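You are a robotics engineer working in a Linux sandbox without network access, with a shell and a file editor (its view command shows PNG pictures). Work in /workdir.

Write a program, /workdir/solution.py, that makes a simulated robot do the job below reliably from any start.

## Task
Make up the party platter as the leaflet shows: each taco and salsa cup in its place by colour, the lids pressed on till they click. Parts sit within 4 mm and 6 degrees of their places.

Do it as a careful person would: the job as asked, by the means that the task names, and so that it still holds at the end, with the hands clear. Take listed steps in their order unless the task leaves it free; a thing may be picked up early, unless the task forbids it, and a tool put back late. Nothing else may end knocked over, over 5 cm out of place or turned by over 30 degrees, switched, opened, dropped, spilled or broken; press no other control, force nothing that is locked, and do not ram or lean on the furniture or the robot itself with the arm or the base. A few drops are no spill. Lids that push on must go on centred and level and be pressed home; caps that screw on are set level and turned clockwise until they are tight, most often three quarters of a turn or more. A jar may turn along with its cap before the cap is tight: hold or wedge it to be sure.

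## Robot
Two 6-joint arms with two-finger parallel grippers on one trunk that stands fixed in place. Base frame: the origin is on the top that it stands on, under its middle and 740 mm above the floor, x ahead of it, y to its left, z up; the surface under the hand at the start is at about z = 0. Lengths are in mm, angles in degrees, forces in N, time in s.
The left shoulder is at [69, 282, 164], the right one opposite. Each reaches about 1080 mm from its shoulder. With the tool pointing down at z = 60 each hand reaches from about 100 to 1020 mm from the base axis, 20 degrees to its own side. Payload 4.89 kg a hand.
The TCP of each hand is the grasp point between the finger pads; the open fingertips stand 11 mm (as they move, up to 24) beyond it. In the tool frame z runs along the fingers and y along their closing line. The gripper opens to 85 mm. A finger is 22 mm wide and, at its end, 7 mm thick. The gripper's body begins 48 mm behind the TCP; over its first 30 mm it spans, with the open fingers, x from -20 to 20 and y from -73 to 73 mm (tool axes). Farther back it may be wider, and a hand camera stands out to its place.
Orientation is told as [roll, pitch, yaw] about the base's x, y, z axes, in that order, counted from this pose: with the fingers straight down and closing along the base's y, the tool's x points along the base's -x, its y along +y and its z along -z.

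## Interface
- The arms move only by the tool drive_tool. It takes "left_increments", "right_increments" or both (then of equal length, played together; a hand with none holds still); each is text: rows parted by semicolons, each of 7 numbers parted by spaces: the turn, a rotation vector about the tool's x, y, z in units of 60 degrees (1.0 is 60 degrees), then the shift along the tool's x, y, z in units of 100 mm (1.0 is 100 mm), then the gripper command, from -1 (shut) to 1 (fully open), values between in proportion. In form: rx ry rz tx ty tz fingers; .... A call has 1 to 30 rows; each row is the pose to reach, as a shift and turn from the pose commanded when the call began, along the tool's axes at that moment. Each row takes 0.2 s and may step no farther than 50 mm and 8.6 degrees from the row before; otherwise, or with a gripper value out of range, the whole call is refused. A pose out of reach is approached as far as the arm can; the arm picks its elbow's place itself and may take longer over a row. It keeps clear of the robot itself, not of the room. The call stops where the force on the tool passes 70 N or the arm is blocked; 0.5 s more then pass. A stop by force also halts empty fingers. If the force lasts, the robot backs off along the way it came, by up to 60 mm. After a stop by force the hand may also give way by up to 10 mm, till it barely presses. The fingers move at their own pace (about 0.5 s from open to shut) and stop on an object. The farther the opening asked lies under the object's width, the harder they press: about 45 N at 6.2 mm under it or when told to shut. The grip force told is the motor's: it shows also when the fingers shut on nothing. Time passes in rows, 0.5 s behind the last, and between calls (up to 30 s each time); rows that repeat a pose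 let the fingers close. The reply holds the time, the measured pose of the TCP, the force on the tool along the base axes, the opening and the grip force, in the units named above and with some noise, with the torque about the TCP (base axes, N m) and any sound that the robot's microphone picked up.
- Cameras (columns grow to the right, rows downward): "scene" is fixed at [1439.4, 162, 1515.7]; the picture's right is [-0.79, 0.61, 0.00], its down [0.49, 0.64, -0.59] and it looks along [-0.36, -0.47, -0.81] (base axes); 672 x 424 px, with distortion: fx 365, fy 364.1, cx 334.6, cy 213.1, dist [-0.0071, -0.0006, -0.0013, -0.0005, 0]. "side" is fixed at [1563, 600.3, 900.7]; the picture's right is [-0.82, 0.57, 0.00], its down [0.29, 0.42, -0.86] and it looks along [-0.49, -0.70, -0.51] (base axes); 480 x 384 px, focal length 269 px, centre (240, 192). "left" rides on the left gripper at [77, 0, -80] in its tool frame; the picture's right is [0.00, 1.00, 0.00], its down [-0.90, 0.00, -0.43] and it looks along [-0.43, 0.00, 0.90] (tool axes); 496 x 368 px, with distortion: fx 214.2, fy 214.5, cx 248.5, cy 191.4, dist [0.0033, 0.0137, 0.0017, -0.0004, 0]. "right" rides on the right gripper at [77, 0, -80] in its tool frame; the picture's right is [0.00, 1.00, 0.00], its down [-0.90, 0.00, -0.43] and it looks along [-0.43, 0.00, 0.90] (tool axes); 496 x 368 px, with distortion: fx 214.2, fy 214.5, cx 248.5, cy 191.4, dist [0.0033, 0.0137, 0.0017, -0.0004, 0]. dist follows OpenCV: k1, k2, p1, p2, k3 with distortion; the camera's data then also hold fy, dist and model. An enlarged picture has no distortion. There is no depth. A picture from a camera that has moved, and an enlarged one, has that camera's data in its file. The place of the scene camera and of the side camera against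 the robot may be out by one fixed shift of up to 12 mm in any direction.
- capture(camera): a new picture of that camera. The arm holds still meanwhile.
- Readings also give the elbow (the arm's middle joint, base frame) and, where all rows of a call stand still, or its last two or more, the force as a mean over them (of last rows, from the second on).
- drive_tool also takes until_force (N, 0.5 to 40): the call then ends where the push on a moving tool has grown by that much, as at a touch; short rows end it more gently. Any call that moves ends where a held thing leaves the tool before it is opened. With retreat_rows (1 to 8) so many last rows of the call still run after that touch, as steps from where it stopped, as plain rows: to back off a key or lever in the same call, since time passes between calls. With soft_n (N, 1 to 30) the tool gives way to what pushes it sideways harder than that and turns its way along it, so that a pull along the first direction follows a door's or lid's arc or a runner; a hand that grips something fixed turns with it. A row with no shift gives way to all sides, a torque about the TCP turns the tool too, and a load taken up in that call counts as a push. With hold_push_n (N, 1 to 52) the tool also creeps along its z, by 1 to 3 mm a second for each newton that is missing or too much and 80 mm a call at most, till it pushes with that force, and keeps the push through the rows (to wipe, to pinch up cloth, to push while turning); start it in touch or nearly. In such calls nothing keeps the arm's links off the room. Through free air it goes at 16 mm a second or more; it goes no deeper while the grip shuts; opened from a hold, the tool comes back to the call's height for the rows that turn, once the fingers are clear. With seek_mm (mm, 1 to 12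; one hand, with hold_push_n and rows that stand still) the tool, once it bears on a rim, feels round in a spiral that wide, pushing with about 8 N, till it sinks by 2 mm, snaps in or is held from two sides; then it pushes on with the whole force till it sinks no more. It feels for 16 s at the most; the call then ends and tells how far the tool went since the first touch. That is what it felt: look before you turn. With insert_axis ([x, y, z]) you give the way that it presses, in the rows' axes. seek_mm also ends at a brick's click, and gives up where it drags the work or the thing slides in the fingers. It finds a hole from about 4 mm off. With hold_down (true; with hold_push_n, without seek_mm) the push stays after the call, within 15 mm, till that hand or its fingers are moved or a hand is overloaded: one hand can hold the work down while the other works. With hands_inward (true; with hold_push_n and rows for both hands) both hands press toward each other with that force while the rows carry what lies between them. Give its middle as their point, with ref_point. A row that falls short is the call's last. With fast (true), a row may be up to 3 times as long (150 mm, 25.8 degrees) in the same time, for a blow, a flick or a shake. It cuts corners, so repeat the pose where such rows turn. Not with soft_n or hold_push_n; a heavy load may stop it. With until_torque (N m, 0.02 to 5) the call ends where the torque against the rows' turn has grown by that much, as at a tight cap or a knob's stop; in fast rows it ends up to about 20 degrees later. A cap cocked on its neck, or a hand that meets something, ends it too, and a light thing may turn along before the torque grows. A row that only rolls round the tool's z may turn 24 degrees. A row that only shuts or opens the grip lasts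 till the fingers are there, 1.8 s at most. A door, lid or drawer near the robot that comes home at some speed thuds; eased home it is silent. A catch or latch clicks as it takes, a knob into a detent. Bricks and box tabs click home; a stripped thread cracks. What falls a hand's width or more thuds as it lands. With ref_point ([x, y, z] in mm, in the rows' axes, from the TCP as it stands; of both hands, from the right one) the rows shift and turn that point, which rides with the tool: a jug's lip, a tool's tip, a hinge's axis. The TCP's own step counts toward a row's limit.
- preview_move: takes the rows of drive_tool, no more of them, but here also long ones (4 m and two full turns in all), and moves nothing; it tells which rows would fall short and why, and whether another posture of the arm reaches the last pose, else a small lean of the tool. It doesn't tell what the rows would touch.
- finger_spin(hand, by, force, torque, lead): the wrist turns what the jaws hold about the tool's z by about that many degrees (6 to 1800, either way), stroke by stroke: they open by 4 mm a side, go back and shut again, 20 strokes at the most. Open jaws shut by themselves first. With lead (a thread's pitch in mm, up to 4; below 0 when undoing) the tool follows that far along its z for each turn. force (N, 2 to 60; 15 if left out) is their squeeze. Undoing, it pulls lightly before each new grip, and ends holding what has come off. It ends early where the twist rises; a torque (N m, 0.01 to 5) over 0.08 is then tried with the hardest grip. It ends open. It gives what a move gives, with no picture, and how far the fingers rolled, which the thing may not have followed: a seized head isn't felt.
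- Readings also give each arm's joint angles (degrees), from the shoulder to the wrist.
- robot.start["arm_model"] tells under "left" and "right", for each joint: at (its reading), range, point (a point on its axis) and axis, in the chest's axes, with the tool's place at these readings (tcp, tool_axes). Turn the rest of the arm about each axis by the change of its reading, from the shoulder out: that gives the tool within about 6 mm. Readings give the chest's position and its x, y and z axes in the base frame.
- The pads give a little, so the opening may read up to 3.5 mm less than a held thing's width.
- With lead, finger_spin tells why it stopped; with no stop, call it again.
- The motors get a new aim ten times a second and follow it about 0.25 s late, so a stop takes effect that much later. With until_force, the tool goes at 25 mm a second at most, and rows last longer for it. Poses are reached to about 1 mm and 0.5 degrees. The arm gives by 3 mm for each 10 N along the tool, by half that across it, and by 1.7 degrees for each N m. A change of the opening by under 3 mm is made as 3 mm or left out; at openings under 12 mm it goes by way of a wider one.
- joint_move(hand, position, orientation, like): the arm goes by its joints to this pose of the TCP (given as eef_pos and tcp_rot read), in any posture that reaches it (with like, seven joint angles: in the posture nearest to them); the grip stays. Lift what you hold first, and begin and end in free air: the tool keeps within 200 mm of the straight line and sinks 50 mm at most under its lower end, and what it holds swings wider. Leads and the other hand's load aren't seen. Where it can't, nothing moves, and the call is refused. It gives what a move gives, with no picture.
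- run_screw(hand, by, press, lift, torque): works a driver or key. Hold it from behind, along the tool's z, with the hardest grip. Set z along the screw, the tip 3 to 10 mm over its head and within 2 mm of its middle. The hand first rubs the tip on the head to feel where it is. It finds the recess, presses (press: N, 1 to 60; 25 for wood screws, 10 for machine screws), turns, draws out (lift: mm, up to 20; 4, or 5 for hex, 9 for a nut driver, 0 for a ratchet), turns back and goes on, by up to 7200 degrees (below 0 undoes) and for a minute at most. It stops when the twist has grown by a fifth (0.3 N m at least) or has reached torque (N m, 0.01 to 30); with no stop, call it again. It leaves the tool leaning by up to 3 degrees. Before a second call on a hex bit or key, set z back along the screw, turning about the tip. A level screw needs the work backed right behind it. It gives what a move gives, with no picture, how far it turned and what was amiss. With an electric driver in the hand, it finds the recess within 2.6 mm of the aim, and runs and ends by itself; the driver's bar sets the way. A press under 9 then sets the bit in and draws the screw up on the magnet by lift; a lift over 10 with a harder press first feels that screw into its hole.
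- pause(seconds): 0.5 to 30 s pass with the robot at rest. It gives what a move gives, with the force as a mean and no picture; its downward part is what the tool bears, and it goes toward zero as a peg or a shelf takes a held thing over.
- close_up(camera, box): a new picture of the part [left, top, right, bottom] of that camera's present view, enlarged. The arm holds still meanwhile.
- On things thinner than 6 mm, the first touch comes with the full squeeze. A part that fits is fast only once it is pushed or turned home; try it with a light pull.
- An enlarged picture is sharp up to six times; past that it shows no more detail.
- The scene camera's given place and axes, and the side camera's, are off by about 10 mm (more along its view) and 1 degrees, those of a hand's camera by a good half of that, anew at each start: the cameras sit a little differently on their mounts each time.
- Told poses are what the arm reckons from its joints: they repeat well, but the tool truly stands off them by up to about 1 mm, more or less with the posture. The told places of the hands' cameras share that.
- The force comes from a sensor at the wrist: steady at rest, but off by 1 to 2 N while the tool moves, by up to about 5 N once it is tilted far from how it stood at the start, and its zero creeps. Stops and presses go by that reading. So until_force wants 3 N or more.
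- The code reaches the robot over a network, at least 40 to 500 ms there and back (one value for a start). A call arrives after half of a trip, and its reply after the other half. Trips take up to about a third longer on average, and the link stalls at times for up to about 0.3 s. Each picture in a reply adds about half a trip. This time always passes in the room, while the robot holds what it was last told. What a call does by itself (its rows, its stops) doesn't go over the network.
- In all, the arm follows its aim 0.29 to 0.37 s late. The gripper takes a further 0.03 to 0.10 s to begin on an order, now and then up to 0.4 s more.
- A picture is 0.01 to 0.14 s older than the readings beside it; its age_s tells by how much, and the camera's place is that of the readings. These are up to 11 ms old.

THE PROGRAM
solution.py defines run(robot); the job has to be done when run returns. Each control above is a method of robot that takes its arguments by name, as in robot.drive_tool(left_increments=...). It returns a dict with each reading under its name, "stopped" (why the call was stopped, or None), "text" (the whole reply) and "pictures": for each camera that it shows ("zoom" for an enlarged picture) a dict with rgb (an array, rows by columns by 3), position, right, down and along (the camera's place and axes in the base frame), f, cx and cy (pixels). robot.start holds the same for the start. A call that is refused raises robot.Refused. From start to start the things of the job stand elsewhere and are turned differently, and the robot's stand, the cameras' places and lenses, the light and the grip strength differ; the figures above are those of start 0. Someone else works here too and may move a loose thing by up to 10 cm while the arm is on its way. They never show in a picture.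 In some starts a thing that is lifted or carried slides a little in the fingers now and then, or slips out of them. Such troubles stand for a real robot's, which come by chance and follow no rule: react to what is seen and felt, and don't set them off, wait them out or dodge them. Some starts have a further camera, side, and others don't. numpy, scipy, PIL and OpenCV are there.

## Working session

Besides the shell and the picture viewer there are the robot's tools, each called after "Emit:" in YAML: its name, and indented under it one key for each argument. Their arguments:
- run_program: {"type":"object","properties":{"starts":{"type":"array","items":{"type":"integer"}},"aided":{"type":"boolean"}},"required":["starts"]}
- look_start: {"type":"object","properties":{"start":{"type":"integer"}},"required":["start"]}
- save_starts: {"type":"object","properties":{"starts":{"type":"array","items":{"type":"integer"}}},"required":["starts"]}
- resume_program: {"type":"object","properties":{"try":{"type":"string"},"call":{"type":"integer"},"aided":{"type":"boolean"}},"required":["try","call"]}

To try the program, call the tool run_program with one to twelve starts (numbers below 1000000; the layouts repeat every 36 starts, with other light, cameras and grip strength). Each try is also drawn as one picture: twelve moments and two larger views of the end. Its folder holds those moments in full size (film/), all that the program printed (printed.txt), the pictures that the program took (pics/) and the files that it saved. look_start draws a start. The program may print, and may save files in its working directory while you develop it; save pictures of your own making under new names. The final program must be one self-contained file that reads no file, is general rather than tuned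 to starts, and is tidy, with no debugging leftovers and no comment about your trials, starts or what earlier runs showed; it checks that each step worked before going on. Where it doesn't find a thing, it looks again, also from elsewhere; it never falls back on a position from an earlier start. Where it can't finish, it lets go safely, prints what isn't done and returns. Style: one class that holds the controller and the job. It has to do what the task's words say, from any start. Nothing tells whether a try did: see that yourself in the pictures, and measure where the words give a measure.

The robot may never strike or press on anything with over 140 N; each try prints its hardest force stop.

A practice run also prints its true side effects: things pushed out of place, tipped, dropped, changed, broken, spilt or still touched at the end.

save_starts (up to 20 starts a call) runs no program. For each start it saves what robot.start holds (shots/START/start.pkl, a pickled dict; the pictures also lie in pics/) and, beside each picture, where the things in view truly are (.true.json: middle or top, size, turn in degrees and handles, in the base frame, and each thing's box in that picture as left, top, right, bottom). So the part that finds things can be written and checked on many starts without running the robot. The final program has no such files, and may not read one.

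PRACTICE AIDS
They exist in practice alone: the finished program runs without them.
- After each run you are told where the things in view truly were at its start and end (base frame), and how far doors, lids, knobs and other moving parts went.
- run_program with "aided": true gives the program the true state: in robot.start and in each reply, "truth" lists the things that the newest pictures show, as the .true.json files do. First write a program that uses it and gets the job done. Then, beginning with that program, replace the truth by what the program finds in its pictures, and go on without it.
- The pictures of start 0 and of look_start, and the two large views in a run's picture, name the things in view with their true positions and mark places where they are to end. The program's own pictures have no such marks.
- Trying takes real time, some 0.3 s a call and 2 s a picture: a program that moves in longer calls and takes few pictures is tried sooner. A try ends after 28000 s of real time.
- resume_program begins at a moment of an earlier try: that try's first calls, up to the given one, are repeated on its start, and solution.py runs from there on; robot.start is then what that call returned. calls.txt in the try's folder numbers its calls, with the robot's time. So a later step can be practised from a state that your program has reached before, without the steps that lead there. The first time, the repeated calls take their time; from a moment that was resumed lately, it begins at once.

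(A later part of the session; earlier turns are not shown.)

```bash
cd /workdir && sed -n 600,852p solution.py
```

```text
        return share - 0.07 * (part.colour == "white") - 0.1 * fallen(part)

    def fit(self, views, part, give, reaches=(4, 3, 2, 1.5, 1), mount_give=(0,) * 6, seen=None):
        """A copy of a part, moved until its outline lies on the edges in the views.

        give is how far it may be expected to shift along and turn about level axes with its heading; with
        mount_give the camera's mount is corrected too. seen holds edges to begin with, if they are known already.
        """
        start, axes, give = part, turn(heading(part.rot)), np.r_[give, mount_give].astype(float)
        free, change, applied = np.flatnonzero(give), np.zeros(12), np.zeros(6)

        def changed(change):
            return moved(start, pos=start.pos + axes @ change[:3], rot=spin(axes @ change[3:6]) @ start.rot)

        def misses(change):
            trial, nudge = changed(change), change[6:] - applied
            return np.concatenate([((self.project(view, spot(trial, points), nudge) - found) * normals).sum(1)
                                   for view, (points, found, normals, _, _) in zip(views, edges)])

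        for reach in reaches:
            edges, seen = seen or [self.edges(view, part, reach) for view in views], None
            strength = np.concatenate([edge[3] for edge in edges])
            miss, prior = misses(change), give[free] ** -2
            slope = np.stack([misses(change + 0.05 * np.eye(12)[index]) - miss for index in free], 1) / 0.05
            for _ in range(4):
                weight = strength ** 2 / (1 + (miss / (0.15 + 0.25 * reach * max(1, self.scale(views[-1], part)))) ** 2)
                step = np.linalg.solve(slope.T @ (weight[:, None] * slope) + np.diag(prior),
                                       slope.T @ (weight * miss) + prior * change[free])
                change[free] -= step
                miss = miss - slope @ step
            part = changed(change)
            self.mounts[views[0].hand] += change[6:] - applied
            applied = change[6:].copy()
        return moved(part, support=np.mean(sorted(self.support(view, part) for view in views)[-2:]))

    def slide(self, view, part, radius):
        """A copy of a part, shifted sideways to where its outline meets the most edges."""
        steps = np.linspace(-radius, radius, 17)
        shifts = np.array([(x, y, 0) for x in steps for y in steps])
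        score = -0.1 * np.linalg.norm(shifts, axis=1) / radius
        moves = self.project(view, part.pos + shifts) - self.project(view, part.pos)
        width = max(1.0, 0.7 * np.linalg.norm(moves[1] - moves[0]))
        for _, pixels, normals, tone in self.outlines(view, part):
            at, image = pixels + moves[:, None], self.tone(view, tone)
            drop = self.sample(image, at - width * normals) - self.sample(image, at + width * normals)
            drop = np.maximum(drop, -0.5 * drop if tone == "clear" else 0)
            score += (drop / (drop + 3 * TONES[tone][2]) * self.in_clear(view, at)).mean(1)
        return moved(part, pos=part.pos + shifts[score.argmax()])

    # Finding the platter

    def spot_platter(self, view, near=None):
        """The platter's pose as one view shows it: anywhere, or close to a pose known already."""
        cell, sights = 2.5, []
        for lift in (-12, 0, 12):
            light, clear, grid = self.flatten(view, self.tone(view, "light"), RIM_Z + lift, cell, 420)
            slope = np.stack(np.gradient(cv2.GaussianBlur(light, (0, 0), 1.0)), -1) * clear[..., None]
            slope /= np.linalg.norm(slope, axis=-1, keepdims=True) + 0.06
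            slope = cv2.copyMakeBorder(slope, 100, 100, 100, 100, cv2.BORDER_CONSTANT)
            matches = []
            for yaw in [heading(near.rot)] if near else range(-39, 40, 3):
                stencil = np.zeros((201, 201, 2), np.float32)
                cells = np.int32(np.round(PLATTER_POINTS @ turn(yaw).T / cell)) + 100
                np.add.at(stencil, (cells[:, 0], cells[:, 1]), -(PLATTER_NORMALS @ turn(yaw).T)[:, :2])
                match = cv2.matchTemplate(slope, stencil, cv2.TM_CCORR) * (apart(grid, near.pos) < 28 if near else 1)
                matches.append((match.max(), yaw, np.unravel_index(match.argmax(), match.shape)))
            _, yaw, index = max(matches)
            guess = thing("platter", None, grid[index] - RIM_Z * UP, turn(yaw))
            sights.append(self.fit([view], guess, [20, 20, 10, 1, 1, 5], (5, 4, 3, 2, 1.5)))
        return max(sights, key=lambda sight: sight.support)

    def find_platter(self):
        """The platter's rough pose, from the first lookout that shows it."""
        for lookout in PLATTER_LOOKOUTS:
            self.travel("right", self.tool_pose(None, *lookout))
            sight = self.spot_platter(self.look("right"))
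            if sight.support > 0.45:
                return thing("platter", None, sight.pos * [1, 1, 0], turn(heading(sight.rot)))
        raise Setback("the platter wasn't found")

    def calibrate(self, views, give):
        """Corrects a camera's mount and white balance from its views of the platter; returns the platter's pose."""
        sights = [self.spot_platter(view, self.platter) for view in views]
        least = 0.8 * max([sight.support for sight in sights] + [0.55])
        good = [(view, self.edges(view, sight, 1.5)) for view, sight in zip(views, sights) if sight.support >= least]
        if len(good) < 2:
            raise Setback("the platter didn't show well enough to calibrate a camera")
        shown, seen = zip(*good)
        platter = self.fit(shown, self.platter, give, (40, 3, 2, 1.5, 1.5), [8, 8, 12, 1, 1, 1], seen)
        steel = spot(platter, [(x, y, 45) for x in range(-80, 0, 10) for y in range(-160, 161, 7)])
        tints = [self.tint(view, self.project(view, steel)) for view in shown]
        cast = np.insert(np.median([tint for tint in tints if tint is not None], 0), 1, 0).astype(np.float32)
        self.casts[views[0].hand] += cast
        for view in views:
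            view.log -= cast
        return platter

    def read_labels(self, views, labels, colours):
        """Shares out the colours among the labels, each given as points on it."""
        likeness = np.zeros((len(labels), len(colours)))
        for row, points in enumerate(labels):
            tints = [self.tint(view, self.project(view, spot(self.platter, points))) for view in views]
            tint = max((tint for tint in tints if tint is not None), key=np.linalg.norm, default=np.zeros(2))
            likeness[row] = [tint @ turn(HUES[name])[:2, 0] if name in HUES else 0 for name in colours]
        return [colours[column] for column in linear_sum_assignment(likeness, maximize=True)[1]]

    def set_up(self):
        """Finds the platter, calibrates both cameras on it and lists its places in the leaflet's order."""
        self.platter = self.station = self.find_platter()
        views = self.looks("right", self.platter, CALIBRATION_POSES)
        self.platter = self.station = self.calibrate(views, [20, 20, 0, 0, 0, 5])
        self.calibrate(self.looks("left", None, LEFT_CALIBRATION_POSES), [0.5, 0.5, 0, 0, 0, 0.1])
        tacos = self.read_labels(views, SLOT_LABELS, KINDS["taco"].colours * 2)
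        cups = self.read_labels(views, RING_LABELS, KINDS["cup"].colours)
        listed = ([("taco", colour, (SLOT_X, y, SLOT_Z)) for colour, y in zip(tacos, SLOT_YS)]
                  + [("cup", colour, (RING_X, y, RING_Z)) for colour, y in zip(cups, RING_YS)]
                  + [("lid", None, (RING_X, y, LID_Z)) for y in RING_YS])
        self.places = [SimpleNamespace(kind=kind, colour=colour, offset=offset, pos=spot(self.platter, offset))
                       for kind, colour, offset in listed]

    def platter_stays(self, view):
        """Whether a view shows the platter where it was."""
        sight = self.fit([view], self.platter, [5, 5, 0, 0, 0, 1])
        return sight.support > 0.14 and apart(sight.pos, self.platter.pos) < 3

    def follow_platter(self):
        """Measures the platter afresh; its places and what is in them go with it."""
        rough = self.find_platter()
        platter = self.fit(self.looks("right", rough, CALIBRATION_POSES[:3]), rough, [10, 10, 0, 0, 0, 3])
        for item in self.places + [part for part in self.parts if part.place]:
            item.pos = spot(platter, (item.pos - self.platter.pos) @ self.platter.rot)
        for part in (part for part in self.parts if part.place):
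            part.rot = platter.rot @ self.platter.rot.T @ part.rot
        self.platter = platter

    # Finding parts

    def strips(self, view, colour, z):
        """The middle and the heading, either way round, of each taco-long patch of a colour near height z."""
        log, clear, grid = self.flatten(view, view.log, z, CELL)
        grain, gap = (2, 15) if colour == "lettuce" else (7, 1)
        mask = has_colour(log[..., ::2] - log[..., 1:2], colour) * clear
        mask = cv2.morphologyEx(mask, cv2.MORPH_OPEN, np.ones((grain, grain)))
        joined = cv2.dilate(mask, cv2.getStructuringElement(cv2.MORPH_ELLIPSE, (gap, gap)))
        count, labels = cv2.connectedComponents(joined)
        for blob in (grid[labels * mask == label] for label in range(1, count)):
            if len(blob) * CELL ** 2 > 200:
                axis = np.r_[np.linalg.eigh(np.cov(blob[:, :2].T))[1][:, 1], 0]
                along = (blob - blob.mean(0)) @ axis
                for flip in (0, 180) if 55 < np.ptp(along) < 150 else ():
                    yield (blob.mean(0) + axis * (along.min() + along.max()) / 2,
                           np.degrees(np.arctan2(axis[1], axis[0])) + flip)

    def discs(self, view, tone, radius, z):
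        """The middles of the likeliest discs of a tone and radius that a view shows near height z."""
        image, clear, grid = self.flatten(view, self.tone(view, tone), z, CELL)
        slope = np.stack(np.gradient(cv2.GaussianBlur(image, (0, 0), 0.7)), -1)
        size = np.linalg.norm(slope, axis=-1, keepdims=True)
        offsets = np.stack(np.mgrid[-24:25, -24:25], -1) * CELL
        band = np.exp(-0.5 * ((np.linalg.norm(offsets, axis=-1, keepdims=True) - radius) / 2) ** 2)
        field, stencil = unit(slope), -unit(offsets)
        if tone == "clear":
            # Doubling the angles makes an edge count whichever side is the brighter.
            field, stencil = (np.stack([v[..., 0] ** 2 - v[..., 1] ** 2, 2 * v[..., 0] * v[..., 1]], -1)
                              for v in (field, stencil))
        field *= size / (size + TONES[tone][2]) * clear[..., None]
        match = cv2.matchTemplate(np.float32(field), np.float32(stencil * band / band.sum()), cv2.TM_CCORR)
        for _ in range(8):
            row, column = np.unravel_index(match.argmax(), match.shape)
            if match[row, column] < 0.22:
                return
            yield grid[row + 24, column + 24]
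            cv2.circle(match, (int(column), int(row)), 20, 0, -1)

    def guesses(self, view, like, upset):
        """For each thing in a view that may be like a part: the poses it may have, at rest or else upset."""
        def guess(middle, offset, yaw=0, lying=False):
            rot = turn(yaw, 0, FALLEN[like.kind].tilt if lying else 0)
            return thing(like.kind, like.colour, middle - rot @ offset, rot)

        foot = like.pos[2]
        if like.kind == "lid":
            return [[guess(pos, 6 * UP)] for pos in self.discs(view, "clear", 29, foot + 6) if not upset]
        if like.kind == "cup":
            return [[guess(pos - 6 * UP, 14 * UP, yaw, True) for yaw in range(0, 360, 30)] if upset
                    else [guess(pos, 28 * UP)] for pos in self.discs(view, like.colour, 24, foot + 28)]
        standing = self.strips(view, "lettuce", (PERCH_Z if upset else foot) + 47)
        lying = [strip for z in (38, 76) if upset for strip in self.strips(view, like.colour, z)]
        return ([[guess(pos, (0, 12, 32), yaw, True)] for pos, yaw in lying]
                + [[guess(pos, 47 * UP, yaw)] for pos, yaw in standing])

    def match(self, view, guess, radius):
        """The part that a view shows within radius of a guess, with its own colour just inside its outline, or None."""
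        give = [10, 10, 4, 4, 4, 4 * fallen(guess)]
        if guess.kind == "taco":
            give = [10] * 6 if guess.pos[2] > PERCH_Z - 20 and not fallen(guess) else [10, 10, 3, 1, 1, 10]
        part = self.fit([view], self.slide(view, guess, radius), give)
        _, pixels, normals, _ = next(self.outlines(view, part))
        tint = self.tint(view, pixels - (2.5 if part.kind == "taco" else 7) * self.scale(view, part) * normals)
        return part if part.support > 0.3 and tint is not None and has_colour(tint, part.colour) else None

    def matches(self, view, like, upset, known, within=np.inf):
        """The parts like one, and within a distance of it, that a view shows besides the known ones."""
        radius = 16 if like.kind == "taco" or upset else 8
        for starts in self.guesses(view, like, upset):
            found = [self.match(view, start, radius) for start in starts
                     if apart(start.pos, like.pos) < within and not self.taken(start, known)]
            if any(found):
                yield max(filter(None, found), key=lambda match: match.support)

    def refine(self, views, part):
        """The pose that best explains some views of a part, found in the last: at rest unless it clearly leans."""
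        form = form_of(part)
        views = [view for view in views if self.in_clear(view, self.project(view, spot(part, form.body))).mean() > 0.5]
        if not views:
            return moved(part, support=0)
        sight_line = part.pos - views[-1].position
        pos = part.pos + (self.rest_height(part) + form.foot - part.pos[2]) * sight_line / sight_line[2]
        if fallen(part):
            rot = turn(np.degrees(np.arctan2(part.rot[0, 2], -part.rot[1, 2])), 0, form.tilt)
            level = self.fit(views, moved(part, pos=pos, rot=rot), [10, 10, 0.3, 0, 0, 10])
            rolls = (-25, 0, 25) if part.kind == "taco" and level.support < 0.7 else ()
            starts = [level] + [moved(part, rot=part.rot @ turn(0, 0, roll)) for roll in rolls]
            leaning = [self.fit(views, start, [10, 10, 6, 8, 8, 10]) for start in starts]
        elif part.kind == "taco":
            starts = [moved(part, pos=pos, rot=turn(heading(part.rot) + flip)) for flip in (0, 180)]
            level = max((self.fit(views, start, [10, 10, 0.7, 0, 0, 10]) for start in starts),
                        key=lambda option: option.support + 0.02 * (option.rot[:, 0] @ part.rot[:, 0]))
            starts = [level] + [moved(part, rot=part.rot @ turn(flip)) for flip in (0, 180) if level.support < 0.7]
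            leaning = [self.fit(views, start, [10, 10, 6, 8, 8, 10]) for start in starts]
        else:
            level = self.fit(views, moved(part, pos=pos, rot=np.eye(3)), [10, 10, 0.3, 0, 0, 0])
            rots = [part.rot] + [spin(18 * axis) for axis in circle(1, 0, 4)] if level.support < 0.8 else []
            leaning = [self.fit(views, moved(part, rot=rot), [10, 10, 6, 10, 10, 0]) for rot in rots]
        leaning = [one for one in leaning if tilt(one.rot) > form.level or abs(one.pos[2] - level.pos[2]) > 7
                   or one.support > level.support + 0.25]
        best = max([level] + leaning, key=lambda option: option.support + 0.08 * (option is level))
        return moved(best, views=views)

    def taken(self, part, others):
        """Whether a find may really be some other thing: a known part, a ring or a picture on the leaflet."""
        local = (part.pos - self.station.pos) @ self.station.rot
        if part.kind != "taco" and part.colour not in HUES:
            others = others + [place for place in self.places if place.kind == "cup"]
        return (local[0] < -125 and abs(local[1]) < 215) or any(apart(part.pos, other.pos) < 30 for other in others)

    def locate(self, view, part):
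        """Brings a part's pose up to date from a close view, also if it has been moved; False if it doesn't show."""
        twins = [other for other in self.others(part) if other.kind == part.kind]
        for upset in (False, True):
            near = None if upset else self.match(view, part, 12)
            finds = filter(None, [near, *self.matches(view, part, upset, self.others(part), 140)])
            find = max(finds, key=lambda find: find.support + 0.15 * (find is near), default=None)
```

Emit:
run_program:
  starts: [149]
  aided: false

```text
start 149: the program ran to its end; ended at 476 s after 298 calls; force stops 0; side effects: none; picture: runs/038_start149/film.png
truly, at the start (base frame, mm): party platter middle [503.0, -80.0, 37.0], turned 90.0 degrees; yellow taco middle [416.0, -384.0, 43.0], turned 180.0 degrees; purple taco middle [540.0, 225.0, 43.0], turned 180.0 degrees; red taco middle [420.0, 226.0, 43.0], turned 180.0 degrees; yellow taco middle [536.0, -385.0, 43.0], turned 180.0 degrees; purple taco middle [476.0, -384.0, 43.0], turned 180.0 degrees; red taco middle [480.0, 226.0, 43.0], turned 180.0 degrees; red salsa cup middle [665.0, -425.0, 29.0], turned 172.0 degrees; green salsa cup middle [710.0, -168.0, 29.0], turned -128.0 degrees; white salsa cup middle [698.0, -311.0, 29.0], turned -95.0 degrees; cup lid middle [664.0, 79.0, 18.0], turned 90.0 degrees; cup lid middle [689.0, 164.0, 18.0], turned 157.0 degrees; cup lid middle [572.0, 420.0, 6.0], turned 178.0 degrees; taco rail middle [480.0, 226.0, 34.0], turned 180.0 degrees; green prep board middle [443.0, -79.0, 6.0], turned 90.0 degrees; loose red shirt middle [378.0, 497.0, 44.0], its own corners (two of the hem, then the upper outer ends) [[473.0, 506.0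, 5.0], [368.0, 478.0, 2.0], [459.0, 626.0, 12.0], [448.0, 437.0, 1.0]], the middle of its top edge [267.0, 530.0, 5.0], 12% lying open
truly, at the end (base frame, mm): party platter middle [503.0, -80.0, 37.0], turned 90.0 degrees; yellow taco middle [458.0, -229.0, 50.0], turned 90.0 degrees; purple taco middle [460.0, 12.0, 50.0], turned 90.0 degrees; red taco middle [461.0, 71.0, 50.0], turned 90.0 degrees; yellow taco middle [460.0, -49.0, 50.0], turned 89.0 degrees; purple taco middle [459.0, -169.0, 50.0], turned 90.0 degrees; red taco middle [459.0, -108.0, 50.0], turned 89.0 degrees; red salsa cup middle [568.0, -180.0, 36.0], turned 172.0 degrees; green salsa cup middle [568.0, -81.0, 36.0], turned -128.0 degrees; white salsa cup middle [569.0, 19.0, 36.0], turned -94.0 degrees; cup lid middle [568.0, -180.0, 53.0], turned 89.0 degrees; cup lid middle [568.0, -81.0, 53.0], turned -158.0 degrees; cup lid middle [569.0, 19.0, 53.0], turned -138.0 degrees; taco rail middle [476.0, -384.0, 34.0], turned 180.0 degrees; loose red shirt middle [378.0, 497.0, 44.0], its own corners (two of the hem, then the upper outer ends) [[473.0, 506.0, 5.0], [368.0, 478.0, 2.0], [459.0, 626.0, 12.0], [448.0, 437.0, 1.0]], the middle of its top edge [267.0, 530.0, 5.0], 12% lying open; green prep board middle [443.0, -79.0, 6.0], turned 90.0 degrees
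The platter is made up.
```

```bash
cd /workdir && cmp solution.py dev/job.py && echo same && ls runs | tail -3
```

```text
same
037_start117
037_start131
038_start149
```

Emit:
run_program:
  starts: [26,27,28,29,30]
  aided: false

```text
start 26: the program ran to its end; ended at 504 s after 293 calls; force stops 0; side effects: none; picture: runs/039_start26/film.png
truly, at the start (base frame, mm): party platter middle [494.0, -72.0, 37.0], turned 89.0 degrees; yellow taco middle [402.0, -375.0, 43.0], turned 179.0 degrees; purple taco middle [536.0, 232.0, 43.0], turned 179.0 degrees; red taco middle [416.0, 235.0, 43.0], turned 179.0 degrees; yellow taco middle [522.0, -378.0, 43.0], turned 179.0 degrees; purple taco middle [462.0, -376.0, 43.0], turned 179.0 degrees; red taco middle [476.0, 234.0, 43.0], turned 179.0 degrees; red salsa cup middle [681.0, -388.0, 29.0], turned 146.0 degrees; green salsa cup middle [650.0, -149.0, 29.0], turned 100.0 degrees; white salsa cup middle [696.0, -275.0, 29.0], turned 158.0 degrees; cup lid middle [674.0, 42.0, 18.0], turned 28.0 degrees; cup lid middle [659.0, 169.0, 18.0], turned 89.0 degrees; cup lid middle [659.0, 305.0, 18.0], turned -10.0 degrees; taco rail middle [476.0, 234.0, 34.0], turned 179.0 degrees; platter leaflet middle [267.0, -67.0, 145.0], turned 89.0 degrees; green prep board middle [434.0, -70.0, 6.0], turned 89.0 degrees
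truly, at the end (base frame, mm): party platter middle [494.0, -72.0, 37.0], turned 89.0 degrees; yellow taco middle [447.0, -222.0, 50.0], turned 89.0 degrees; purple taco middle [453.0, 19.0, 50.0], turned 89.0 degrees; red taco middle [454.0, 79.0, 50.0], turned 89.0 degrees; yellow taco middle [451.0, -42.0, 50.0], turned 89.0 degrees; purple taco middle [448.0, -161.0, 50.0], turned 89.0 degrees; red taco middle [450.0, -101.0, 50.0], turned 88.0 degrees; red salsa cup middle [557.0, -174.0, 36.0], turned 145.0 degrees; green salsa cup middle [558.0, -74.0, 36.0], turned 100.0 degrees; white salsa cup middle [562.0, 27.0, 36.0], turned 157.0 degrees; cup lid middle [557.0, -174.0, 53.0], turned 27.0 degrees; cup lid middle [558.0, -74.0, 53.0], turned 131.0 degrees; cup lid middle [562.0, 27.0, 53.0], turned 32.0 degrees; taco rail middle [462.0, -376.0, 34.0], turned 179.0 degrees; loose red shirt middle [378.0, 497.0, 44.0], its own corners (two of the hem, then the upper outer ends) [[473.0, 507.0, 5.0], [368.0, 478.0, 2.0], [458.0, 627.0, 12.0], [448.0, 438.0, 1.0]], the middle of its top edge [267.0, 530.0, 5.0], 12% lying open; green prep board middle [434.0, -70.0, 6.0], turned 89.0 degrees
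The platter is made up.

start 27: the program ran to its end; ended at 555 s after 284 calls; force stops 0; side effects: none; picture: runs/039_start27/film.png
truly, at the start (base frame, mm): party platter middle [500.0, -70.0, 37.0], turned 90.0 degrees; yellow taco middle [415.0, -375.0, 43.0], turned -180.0 degrees; purple taco middle [535.0, 235.0, 43.0], turned -180.0 degrees; red taco middle [415.0, 235.0, 43.0], turned -180.0 degrees; yellow taco middle [592.0, -395.0, 41.0], turned -175.0 degrees; purple taco middle [475.0, -375.0, 43.0], turned -180.0 degrees; red taco middle [475.0, 235.0, 43.0], turned -180.0 degrees; red salsa cup middle [660.0, -400.0, 29.0], turned 90.0 degrees; green salsa cup middle [704.0, -234.0, 29.0], turned 122.0 degrees; white salsa cup middle [660.0, -315.0, 29.0], turned 90.0 degrees; cup lid middle [667.0, 65.0, 18.0], turned -149.0 degrees; cup lid middle [623.0, 186.0, 18.0], turned 103.0 degrees; cup lid middle [644.0, 314.0, 18.0], turned 102.0 degrees; taco rail middle [475.0, 235.0, 34.0], turned -180.0 degrees; green prep board middle [440.0, -70.0, 6.0], turned 90.0 degrees; platter leaflet middle [273.0, -70.0, 145.0], turned 90.0 degrees
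truly, at the end (base frame, mm): party platter middle [500.0, -70.0, 37.0], turned 90.0 degrees; yellow taco middle [458.0, -220.0, 50.0], turned 90.0 degrees; purple taco middle [456.0, 20.0, 50.0], turned 90.0 degrees; red taco middle [457.0, 80.0, 50.0], turned 90.0 degrees; yellow taco middle [457.0, -41.0, 50.0], turned 90.0 degrees; purple taco middle [457.0, -160.0, 50.0], turned 90.0 degrees; red taco middle [458.0, -100.0, 50.0], turned 90.0 degrees; red salsa cup middle [566.0, -170.0, 36.0], turned 87.0 degrees; green salsa cup middle [566.0, -70.0, 36.0], turned 120.0 degrees; white salsa cup middle [565.0, 31.0, 36.0], turned 90.0 degrees; cup lid middle [566.0, -170.0, 53.0], turned -149.0 degrees; cup lid middle [566.0, -70.0, 53.0], turned 103.0 degrees; cup lid middle [565.0, 31.0, 53.0], turned 57.0 degrees; taco rail middle [475.0, -375.0, 34.0], turned -180.0 degrees; loose red shirt middle [378.0, 497.0, 44.0], its own corners (two of the hem, then the upper outer ends) [[473.0, 507.0, 5.0], [368.0, 478.0, 2.0], [458.0, 627.0, 12.0], [448.0, 438.0, 1.0]], the middle of its top edge [267.0, 530.0, 5.0], 12% lying open; green prep board middle [440.0, -70.0, 6.0], turned 90.0 degrees
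The platter is made up.

start 28: the program ran to its end; ended at 462 s after 278 calls; force stops 0; side effects: none; picture: runs/039_start28/film.png
truly, at the start (base frame, mm): party platter middle [500.0, -70.0, 37.0], turned 90.0 degrees; yellow taco middle [415.0, -375.0, 43.0], turned 180.0 degrees; purple taco middle [535.0, 235.0, 43.0], turned 180.0 degrees; red taco middle [415.0, 235.0, 43.0], turned 180.0 degrees; yellow taco middle [535.0, -375.0, 43.0], turned 180.0 degrees; purple taco middle [475.0, -375.0, 43.0], turned 180.0 degrees; red taco middle [475.0, 235.0, 43.0], turned 180.0 degrees; red salsa cup middle [678.0, -295.0, 29.0], turned -79.0 degrees; green salsa cup middle [680.0, -137.0, 29.0], turned 178.0 degrees; white salsa cup middle [708.0, -217.0, 29.0], turned 61.0 degrees; cup lid middle [682.0, 65.0, 18.0], turned 171.0 degrees; cup lid middle [625.0, 180.0, 18.0], turned -157.0 degrees; cup lid middle [643.0, 338.0, 13.0], turned 124.0 degrees; taco rail middle [475.0, 235.0, 34.0], turned 180.0 degrees; taco rail middle [475.0, -375.0, 34.0], turned 180.0 degrees; loose red shirt middle [378.0, 497.0, 44.0], its own corners (two of the hem, then the upper outer ends) [[473.0, 506.0, 5.0], [368.0, 478.0, 2.0], [459.0, 626.0, 12.0], [448.0, 437.0, 1.0]], the middle of its top edge [267.0, 530.0, 5.0], 12% lying open
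truly, at the end (base frame, mm): party platter middle [500.0, -70.0, 37.0], turned 90.0 degrees; yellow taco middle [457.0, -220.0, 50.0], turned 90.0 degrees; purple taco middle [457.0, 20.0, 50.0], turned 90.0 degrees; red taco middle [457.0, 80.0, 50.0], turned 90.0 degrees; yellow taco middle [457.0, -41.0, 50.0], turned 90.0 degrees; purple taco middle [457.0, -160.0, 50.0], turned 90.0 degrees; red taco middle [457.0, -99.0, 50.0], turned 90.0 degrees; red salsa cup middle [565.0, -170.0, 36.0], turned -78.0 degrees; green salsa cup middle [566.0, -70.0, 36.0], turned 178.0 degrees; white salsa cup middle [565.0, 30.0, 36.0], turned 61.0 degrees; cup lid middle [565.0, -170.0, 53.0], turned 172.0 degrees; cup lid middle [566.0, -70.0, 53.0], turned -157.0 degrees; cup lid middle [565.0, 30.0, 53.0], turned 125.0 degrees; taco rail middle [475.0, -375.0, 34.0], turned 180.0 degrees; loose red shirt middle [378.0, 497.0, 44.0], its own corners (two of the hem, then the upper outer ends) [[473.0, 506.0, 5.0], [368.0, 478.0, 2.0], [459.0, 626.0, 12.0], [448.0, 437.0, 1.0]], the middle of its top edge [267.0, 530.0, 5.0], 12% lying open; green prep board middle [440.0, -70.0, 6.0], turned 90.0 degrees
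The platter is made up.

start 29: the program ran to its end; ended at 501 s after 310 calls; force stops 0; side effects: none; picture: runs/039_start29/film.png
truly, at the start (base frame, mm): party platter middle [500.0, -70.0, 37.0], turned 90.0 degrees; yellow taco middle [415.0, -375.0, 43.0], turned 180.0 degrees; purple taco middle [588.0, 370.0, 14.0], turned -79.0 degrees; red taco middle [415.0, 235.0, 43.0], turned 180.0 degrees; yellow taco middle [535.0, -375.0, 43.0], turned 180.0 degrees; purple taco middle [475.0, -375.0, 43.0], turned 180.0 degrees; red taco middle [475.0, 235.0, 43.0], turned 180.0 degrees; red salsa cup middle [690.0, -326.0, 29.0], turned -120.0 degrees; green salsa cup middle [672.0, -124.0, 29.0], turned 17.0 degrees; white salsa cup middle [694.0, -201.0, 29.0], turned -103.0 degrees; cup lid middle [660.0, 90.0, 18.0], turned 90.0 degrees; cup lid middle [660.0, 175.0, 18.0], turned 90.0 degrees; cup lid middle [660.0, 260.0, 18.0], turned 90.0 degrees; green prep board middle [440.0, -70.0, 6.0], turned 90.0 degrees; taco rail middle [475.0, 235.0, 34.0], turned 180.0 degrees; platter leaflet middle [273.0, -70.0, 145.0], turned 90.0 degrees
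truly, at the end (base frame, mm): party platter middle [500.0, -70.0, 37.0], turned 90.0 degrees; yellow taco middle [456.0, -220.0, 50.0], turned 90.0 degrees; purple taco middle [457.0, 20.0, 50.0], turned 90.0 degrees; red taco middle [457.0, 80.0, 50.0], turned 90.0 degrees; yellow taco middle [456.0, -40.0, 50.0], turned 90.0 degrees; purple taco middle [456.0, -159.0, 50.0], turned 91.0 degrees; red taco middle [457.0, -99.0, 50.0], turned 90.0 degrees; red salsa cup middle [565.0, -170.0, 36.0], turned -121.0 degrees; green salsa cup middle [565.0, -70.0, 36.0], turned 16.0 degrees; white salsa cup middle [565.0, 31.0, 36.0], turned -103.0 degrees; cup lid middle [565.0, -170.0, 53.0], turned 90.0 degrees; cup lid middle [565.0, -70.0, 53.0], turned 135.0 degrees; cup lid middle [565.0, 31.0, 53.0], turned 135.0 degrees; taco rail middle [475.0, -375.0, 34.0], turned 180.0 degrees; loose red shirt middle [378.0, 497.0, 44.0], its own corners (two of the hem, then the upper outer ends) [[473.0, 506.0, 5.0], [368.0, 478.0, 2.0], [459.0, 626.0, 12.0], [448.0, 437.0, 1.0]], the middle of its top edge [267.0, 530.0, 5.0], 12% lying open; green prep board middle [440.0, -70.0, 6.0], turned 90.0 degrees
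The platter is made up.

start 30: the program ran to its end; ended at 520 s after 295 calls; force stops 0; side effects: none; picture: runs/039_start30/film.png
truly, at the start (base frame, mm): party platter middle [500.0, -70.0, 37.0], turned 90.0 degrees; yellow taco middle [415.0, -375.0, 43.0], turned 180.0 degrees; purple taco middle [535.0, 235.0, 43.0], turned 180.0 degrees; red taco middle [415.0, 235.0, 43.0], turned 180.0 degrees; yellow taco middle [535.0, -375.0, 43.0], turned 180.0 degrees; purple taco middle [475.0, -375.0, 43.0], turned 180.0 degrees; red taco middle [475.0, 235.0, 43.0], turned 180.0 degrees; red salsa cup middle [651.0, -456.0, 29.0], turned 33.0 degrees; green salsa cup middle [701.0, -178.0, 29.0], turned -72.0 degrees; white salsa cup middle [700.0, -324.0, 29.0], turned 72.0 degrees; cup lid middle [660.0, 90.0, 18.0], turned 90.0 degrees; cup lid middle [708.0, 199.0, 18.0], turned 101.0 degrees; cup lid middle [689.0, 316.0, 16.0], turned -118.0 degrees; taco rail middle [475.0, 235.0, 34.0], turned 180.0 degrees; taco rail middle [475.0, -375.0, 34.0], turned 180.0 degrees; platter leaflet middle [273.0, -70.0, 145.0], turned 90.0 degrees
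truly, at the end (base frame, mm): party platter middle [500.0, -70.0, 37.0], turned 90.0 degrees; yellow taco middle [457.0, -220.0, 50.0], turned 90.0 degrees; purple taco middle [457.0, 21.0, 50.0], turned 90.0 degrees; red taco middle [457.0, 80.0, 50.0], turned 90.0 degrees; yellow taco middle [457.0, -41.0, 50.0], turned 90.0 degrees; purple taco middle [458.0, -159.0, 50.0], turned 90.0 degrees; red taco middle [457.0, -99.0, 50.0], turned 90.0 degrees; red salsa cup middle [565.0, -171.0, 36.0], turned 34.0 degrees; green salsa cup middle [564.0, -71.0, 36.0], turned -72.0 degrees; white salsa cup middle [565.0, 30.0, 36.0], turned 72.0 degrees; cup lid middle [565.0, -171.0, 53.0], turned 90.0 degrees; cup lid middle [564.0, -71.0, 53.0], turned 147.0 degrees; cup lid middle [565.0, 30.0, 53.0], turned -120.0 degrees; taco rail middle [475.0, -375.0, 34.0], turned 180.0 degrees; loose red shirt middle [378.0, 497.0, 44.0], its own corners (two of the hem, then the upper outer ends) [[473.0, 506.0, 5.0], [368.0, 478.0, 2.0], [459.0, 626.0, 12.0], [448.0, 437.0, 1.0]], the middle of its top edge [267.0, 530.0, 5.0], 12% lying open; green prep board middle [440.0, -70.0, 6.0], turned 90.0 degrees
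The platter is made up.
```

Emit:
run_program:
  starts: [31,32,33,34,35]
  aided: false

```text
start 31: the program ran to its end; ended at 484 s after 279 calls; force stops 0; side effects: none; picture: runs/040_start31/film.png
truly, at the start (base frame, mm): party platter middle [492.0, -76.0, 37.0], turned 88.0 degrees; yellow taco middle [398.0, -378.0, 43.0], turned 178.0 degrees; purple taco middle [536.0, 228.0, 43.0], turned 178.0 degrees; red taco middle [416.0, 232.0, 43.0], turned 178.0 degrees; yellow taco middle [518.0, -382.0, 43.0], turned 178.0 degrees; purple taco middle [458.0, -380.0, 43.0], turned 178.0 degrees; red taco middle [476.0, 230.0, 43.0], turned 178.0 degrees; red salsa cup middle [595.0, -451.0, 29.0], turned -113.0 degrees; green salsa cup middle [686.0, -223.0, 29.0], turned -27.0 degrees; white salsa cup middle [685.0, -357.0, 29.0], turned -82.0 degrees; cup lid middle [689.0, 58.0, 18.0], turned 140.0 degrees; cup lid middle [617.0, 156.0, 18.0], turned -97.0 degrees; cup lid middle [669.0, 284.0, 18.0], turned 15.0 degrees; taco rail middle [476.0, 230.0, 34.0], turned 178.0 degrees; taco rail middle [458.0, -380.0, 34.0], turned 178.0 degrees; green prep board middle [432.0, -74.0, 6.0], turned 88.0 degrees
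truly, at the end (base frame, mm): party platter middle [492.0, -76.0, 37.0], turned 88.0 degrees; yellow taco middle [444.0, -224.0, 50.0], turned 88.0 degrees; purple taco middle [450.0, 15.0, 50.0], turned 88.0 degrees; red taco middle [453.0, 75.0, 50.0], turned 88.0 degrees; yellow taco middle [450.0, -46.0, 50.0], turned 88.0 degrees; purple taco middle [446.0, -164.0, 50.0], turned 89.0 degrees; red taco middle [448.0, -105.0, 50.0], turned 88.0 degrees; red salsa cup middle [554.0, -178.0, 36.0], turned -115.0 degrees; green salsa cup middle [557.0, -79.0, 36.0], turned -29.0 degrees; white salsa cup middle [560.0, 22.0, 36.0], turned -84.0 degrees; cup lid middle [554.0, -178.0, 53.0], turned 139.0 degrees; cup lid middle [557.0, -79.0, 53.0], turned -129.0 degrees; cup lid middle [560.0, 22.0, 53.0], turned 56.0 degrees; taco rail middle [458.0, -380.0, 34.0], turned 178.0 degrees; loose red shirt middle [378.0, 497.0, 44.0], its own corners (two of the hem, then the upper outer ends) [[473.0, 506.0, 5.0], [368.0, 478.0, 2.0], [459.0, 626.0, 12.0], [448.0, 437.0, 1.0]], the middle of its top edge [267.0, 530.0, 5.0], 12% lying open; green prep board middle [432.0, -74.0, 6.0], turned 88.0 degrees
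The platter is made up.

start 32: the program ran to its end; ended at 784 s after 387 calls; force stops 0; side effects: none; picture: runs/040_start32/film.png
truly, at the start (base frame, mm): party platter middle [489.0, -80.0, 37.0], turned 89.0 degrees; yellow taco middle [397.0, -383.0, 43.0], turned 179.0 degrees; purple taco middle [531.0, 224.0, 43.0], turned 179.0 degrees; red taco middle [411.0, 227.0, 43.0], turned 179.0 degrees; yellow taco middle [517.0, -386.0, 43.0], turned 179.0 degrees; purple taco middle [457.0, -384.0, 43.0], turned 179.0 degrees; red taco middle [471.0, 226.0, 43.0], turned 179.0 degrees; red salsa cup middle [726.0, -448.0, 22.0], turned -80.0 degrees; green salsa cup middle [680.0, -192.0, 29.0], turned 124.0 degrees; white salsa cup middle [643.0, -329.0, 29.0], turned 89.0 degrees; cup lid middle [664.0, -33.0, 18.0], turned -49.0 degrees; cup lid middle [674.0, 66.0, 18.0], turned 49.0 degrees; cup lid middle [656.0, 246.0, 18.0], turned 89.0 degrees; green prep board middle [429.0, -79.0, 6.0], turned 89.0 degrees; taco rail middle [457.0, -384.0, 34.0], turned 179.0 degrees; taco rail middle [471.0, 226.0, 34.0], turned 179.0 degrees
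truly, at the end (base frame, mm): party platter middle [489.0, -80.0, 37.0], turned 89.0 degrees; yellow taco middle [442.0, -228.0, 50.0], turned 89.0 degrees; purple taco middle [448.0, 11.0, 50.0], turned 89.0 degrees; red taco middle [449.0, 71.0, 50.0], turned 89.0 degrees; yellow taco middle [447.0, -50.0, 50.0], turned 89.0 degrees; purple taco middle [443.0, -169.0, 50.0], turned 89.0 degrees; red taco middle [444.0, -110.0, 50.0], turned 89.0 degrees; red salsa cup middle [726.0, -448.0, 22.0], turned -80.0 degrees; green salsa cup middle [554.0, -82.0, 36.0], turned 122.0 degrees; white salsa cup middle [557.0, 18.0, 36.0], turned 83.0 degrees; cup lid middle [554.0, -82.0, 53.0], turned -50.0 degrees; cup lid middle [557.0, 18.0, 53.0], turned 48.0 degrees; cup lid middle [656.0, 246.0, 18.0], turned 89.0 degrees; taco rail middle [457.0, -384.0, 34.0], turned 179.0 degrees; loose red shirt middle [378.0, 497.0, 44.0], its own corners (two of the hem, then the upper outer ends) [[473.0, 506.0, 5.0], [368.0, 478.0, 2.0], [459.0, 626.0, 12.0], [448.0, 437.0, 1.0]], the middle of its top edge [267.0, 530.0, 5.0], 12% lying open; green prep board middle [429.0, -79.0, 6.0], turned 89.0 degrees
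Not done: red cup, lid

start 33: the program ran to its end; ended at 513 s after 310 calls; force stops 0; side effects: none; picture: runs/040_start33/film.png
truly, at the start (base frame, mm): party platter middle [501.0, -79.0, 37.0], turned 90.0 degrees; yellow taco middle [355.0, -416.0, 41.0], turned 174.0 degrees; purple taco middle [538.0, 226.0, 43.0], turned 180.0 degrees; red taco middle [418.0, 227.0, 43.0], turned 180.0 degrees; yellow taco middle [586.0, -384.0, 41.0], turned 178.0 degrees; purple taco middle [475.0, -384.0, 43.0], turned 180.0 degrees; red taco middle [478.0, 226.0, 43.0], turned 180.0 degrees; red salsa cup middle [704.0, -465.0, 29.0], turned 19.0 degrees; green salsa cup middle [692.0, -201.0, 29.0], turned -145.0 degrees; white salsa cup middle [679.0, -299.0, 29.0], turned 172.0 degrees; cup lid middle [710.0, 67.0, 18.0], turned -64.0 degrees; cup lid middle [662.0, 166.0, 18.0], turned 90.0 degrees; cup lid middle [611.0, 390.0, 6.0], turned -57.0 degrees; platter leaflet middle [275.0, -78.0, 145.0], turned 90.0 degrees; green prep board middle [441.0, -78.0, 6.0], turned 90.0 degrees; taco rail middle [478.0, 226.0, 34.0], turned 180.0 degrees
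truly, at the end (base frame, mm): party platter middle [501.0, -79.0, 37.0], turned 90.0 degrees; yellow taco middle [459.0, -48.0, 50.0], turned 90.0 degrees; purple taco middle [459.0, 12.0, 50.0], turned 90.0 degrees; red taco middle [460.0, 71.0, 50.0], turned 90.0 degrees; yellow taco middle [458.0, -229.0, 50.0], turned 90.0 degrees; purple taco middle [458.0, -168.0, 50.0], turned 90.0 degrees; red taco middle [458.0, -108.0, 50.0], turned 90.0 degrees; red salsa cup middle [566.0, -179.0, 36.0], turned 17.0 degrees; green salsa cup middle [566.0, -79.0, 36.0], turned -145.0 degrees; white salsa cup middle [567.0, 21.0, 36.0], turned 173.0 degrees; cup lid middle [566.0, -179.0, 53.0], turned -65.0 degrees; cup lid middle [566.0, -79.0, 53.0], turned 134.0 degrees; cup lid middle [567.0, 21.0, 53.0], turned -12.0 degrees; taco rail middle [475.0, -384.0, 34.0], turned 180.0 degrees; loose red shirt middle [378.0, 497.0, 44.0], its own corners (two of the hem, then the upper outer ends) [[473.0, 507.0, 5.0], [368.0, 478.0, 2.0], [458.0, 627.0, 12.0], [448.0, 438.0, 1.0]], the middle of its top edge [267.0, 530.0, 5.0], 12% lying open; green prep board middle [441.0, -78.0, 6.0], turned 90.0 degrees
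The platter is made up.

start 34: the program ran to its end; ended at 591 s after 307 calls; force stops 0; side effects: none; picture: runs/040_start34/film.png
truly, at the start (base frame, mm): party platter middle [495.0, -52.0, 37.0], turned 88.0 degrees; yellow taco middle [324.0, -369.0, 41.0], turned -21.0 degrees; purple taco middle [541.0, 252.0, 43.0], turned 178.0 degrees; red taco middle [421.0, 256.0, 43.0], turned 178.0 degrees; yellow taco middle [520.0, -358.0, 43.0], turned 178.0 degrees; purple taco middle [460.0, -356.0, 43.0], turned 178.0 degrees; red taco middle [481.0, 254.0, 43.0], turned 178.0 degrees; red salsa cup middle [636.0, -419.0, 29.0], turned 26.0 degrees; green salsa cup middle [666.0, -176.0, 29.0], turned 105.0 degrees; white salsa cup middle [658.0, -331.0, 29.0], turned 23.0 degrees; cup lid middle [685.0, 23.0, 18.0], turned 73.0 degrees; cup lid middle [697.0, 168.0, 18.0], turned -146.0 degrees; cup lid middle [645.0, 292.0, 18.0], turned -74.0 degrees; green prep board middle [435.0, -50.0, 6.0], turned 88.0 degrees; taco rail middle [460.0, -356.0, 34.0], turned 178.0 degrees; taco rail middle [481.0, 254.0, 34.0], turned 178.0 degrees
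truly, at the end (base frame, mm): party platter middle [495.0, -52.0, 37.0], turned 88.0 degrees; yellow taco middle [453.0, -21.0, 50.0], turned 88.0 degrees; purple taco middle [455.0, 39.0, 50.0], turned 88.0 degrees; red taco middle [458.0, 99.0, 50.0], turned 88.0 degrees; yellow taco middle [448.0, -201.0, 50.0], turned 88.0 degrees; purple taco middle [449.0, -142.0, 50.0], turned 88.0 degrees; red taco middle [451.0, -82.0, 50.0], turned 88.0 degrees; red salsa cup middle [557.0, -154.0, 36.0], turned 26.0 degrees; green salsa cup middle [560.0, -55.0, 36.0], turned 99.0 degrees; white salsa cup middle [564.0, 45.0, 36.0], turned 21.0 degrees; cup lid middle [557.0, -154.0, 53.0], turned 71.0 degrees; cup lid middle [560.0, -55.0, 53.0], turned -105.0 degrees; cup lid middle [564.0, 45.0, 53.0], turned -37.0 degrees; taco rail middle [460.0, -356.0, 34.0], turned 178.0 degrees; loose red shirt middle [378.0, 497.0, 44.0], its own corners (two of the hem, then the upper outer ends) [[473.0, 507.0, 5.0], [368.0, 478.0, 2.0], [458.0, 627.0, 12.0], [448.0, 438.0, 1.0]], the middle of its top edge [267.0, 530.0, 5.0], 12% lying open; taco rail middle [481.0, 254.0, 34.0], turned 178.0 degrees
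Moving the white cup: it slipped out of the fingers
The platter is made up.

start 35: the program ran to its end; ended at 938 s after 445 calls; force stops 0; side effects: platter cup0 on the floor; picture: runs/040_start35/film.png
truly, at the start (base frame, mm): party platter middle [500.0, -70.0, 37.0], turned 90.0 degrees; yellow taco middle [352.0, -416.0, 41.0], turned 19.0 degrees; purple taco middle [535.0, 235.0, 43.0], turned -180.0 degrees; red taco middle [415.0, 235.0, 43.0], turned -180.0 degrees; yellow taco middle [535.0, -375.0, 43.0], turned -180.0 degrees; purple taco middle [475.0, -375.0, 43.0], turned -180.0 degrees; red taco middle [475.0, 235.0, 43.0], turned -180.0 degrees; red salsa cup middle [674.0, -452.0, 29.0], turned -98.0 degrees; green salsa cup middle [672.0, -210.0, 29.0], turned -111.0 degrees; white salsa cup middle [680.0, -360.0, 29.0], turned -83.0 degrees; cup lid middle [707.0, 43.0, 18.0], turned 177.0 degrees; cup lid middle [641.0, 192.0, 18.0], turned -46.0 degrees; cup lid middle [664.0, 310.0, 18.0], turned -83.0 degrees; taco rail middle [475.0, 235.0, 34.0], turned -180.0 degrees; green prep board middle [440.0, -70.0, 6.0], turned 90.0 degrees; platter leaflet middle [273.0, -70.0, 145.0], turned 90.0 degrees
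truly, at the end (base frame, mm): party platter middle [500.0, -70.0, 37.0], turned 90.0 degrees; yellow taco middle [456.0, -41.0, 50.0], turned 90.0 degrees; purple taco middle [458.0, 19.0, 50.0], turned 90.0 degrees; red taco middle [457.0, 80.0, 50.0], turned 90.0 degrees; yellow taco middle [458.0, -221.0, 50.0], turned 90.0 degrees; purple taco middle [456.0, -161.0, 50.0], turned 90.0 degrees; red taco middle [457.0, -101.0, 50.0], turned 90.0 degrees; red salsa cup middle [627.0, -543.0, -718.0], turned 42.0 degrees; green salsa cup middle [565.0, -71.0, 36.0], turned -111.0 degrees; white salsa cup middle [565.0, 29.0, 36.0], turned -54.0 degrees; cup lid middle [565.0, -71.0, 53.0], turned 177.0 degrees; cup lid middle [565.0, 29.0, 53.0], turned -91.0 degrees; cup lid middle [664.0, 310.0, 18.0], turned -83.0 degrees; taco rail middle [475.0, -375.0, 34.0], turned 180.0 degrees; loose red shirt middle [378.0, 497.0, 44.0], its own corners (two of the hem, then the upper outer ends) [[473.0, 507.0, 5.0], [368.0, 478.0, 2.0], [458.0, 627.0, 12.0], [448.0, 438.0, 1.0]], the middle of its top edge [267.0, 530.0, 5.0], 12% lying open; green prep board middle [440.0, -70.0, 6.0], turned 90.0 degrees
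Moving the purple taco: it slipped out of the fingers
Moving the red cup: it slipped out of the fingers
Moving the white cup: it slipped out of the fingers
Not done: red cup, lid
```

```bash
cd /workdir && ls runs/040_start32 runs/040_start35 && ls runs/040_start32/pics | wc -l && cat runs/040_start32/printed.txt && head -c 1500 runs/040_start32/calls.txt; ls dev
```

```text
runs/040_start32:
calls.txt
film
film.png
pics
printed.txt
solution.py

runs/040_start35:
calls.txt
film
film.png
pics
printed.txt
solution.py
300
Not done: red cup, lid
1 3.0 s drive_tool
2 5.0 s drive_tool
3 5.3 s capture
4 8.9 s drive_tool
5 9.2 s capture
6 13.3 s drive_tool
7 13.6 s capture
8 18.3 s drive_tool
9 18.6 s capture
10 23.3 s drive_tool
11 23.6 s capture
12 27.1 s drive_tool
13 27.5 s capture
14 34.0 s drive_tool
15 37.7 s drive_tool
16 38.0 s capture
17 40.1 s drive_tool
18 40.4 s capture
19 45.1 s drive_tool
20 45.4 s capture
21 51.4 s drive_tool
22 51.6 s capture
23 57.6 s drive_tool
24 57.9 s capture
25 60.4 s drive_tool
26 60.7 s capture
27 62.8 s drive_tool
28 66.8 s drive_tool
29 67.1 s capture
30 71.2 s drive_tool
31 71.5 s capture
32 77.2 s drive_tool
33 77.6 s capture
34 80.9 s drive_tool
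35 81.2 s capture
36 85.3 s drive_tool
37 85.7 s capture
38 88.3 s drive_tool
39 88.6 s capture
40 104.8 s drive_tool
41 105.2 s capture
42 107.2 s drive_tool
43 107.5 s capture
44 108.9 s drive_tool
45 111.0 s drive_tool
46 111.4 s capture
47 113.4 s drive_tool
48 118.0 s drive_tool
49 118.3 s capture
50 120.2 s drive_tool
51 122.9 s drive_tool
52 124.7 s drive_tool
53 126.3 s drive_tool
54 126.7 s capture
55 130.9 s drive_tool
56 131.3 s capture
57 133.3 s drive_tool
58 133.7 s capture
59 135.1 s drive_tool
60 137.2 s drive_tool
61 137.6 s capture
62 139.7 s drive_tool
63 144.0 s drive_tool
64 144.4 s capture
65 146.3 s drive_tool
66 149.1 s drive_tool
67 150.9 s drive_tool
68 152.6 s drive_tool
69 152.9 s capture
70 157.1 s drive_tool
71 158.3 s drive_tool
72 158.6 s capture
73 160.7 s drive_tool
74 161.0 s capture
75 162.4 s driv__pycache__
calls.py
data.py
det.pkl
ed1.py
ed2.py
ed3.py
ed4.py
ends.py
job.py
job_v1.py
job_v2.py
job_v3.py
job_v4.py
job_v5.py
job_v6.py
job_v7.py
job_v8.py
job_v9.py
mk.sh
mkres.py
moves.py
rec.py
replay.py
room.py
room2.py
see.py
shift.py
state38.pkl
state44.pkl
stats.py
t1.py
t10.py
t11.py
t12.py
t13.py
t14.py
t15.py
t16.py
t17.py
t18.py
t19.py
t2.py
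t20.py
t21.py
t22.py
t23.py
t24.py
t25.py
t26.py
t27.py
t28.py
t29.py
t3.py
t30.py
t4.py
t40.py
t41.py
t42.py
t43.py
t44.py
t45.py
t46.py
t47.py
t48.py
t49.py
t5.py
t6.py
t7.py
t8.py
t9.py
t_cal.py
unused.py
x1.py
x2.py
x3.py
x4.py
x5.py
x6.py
x7.py
xr.py
```

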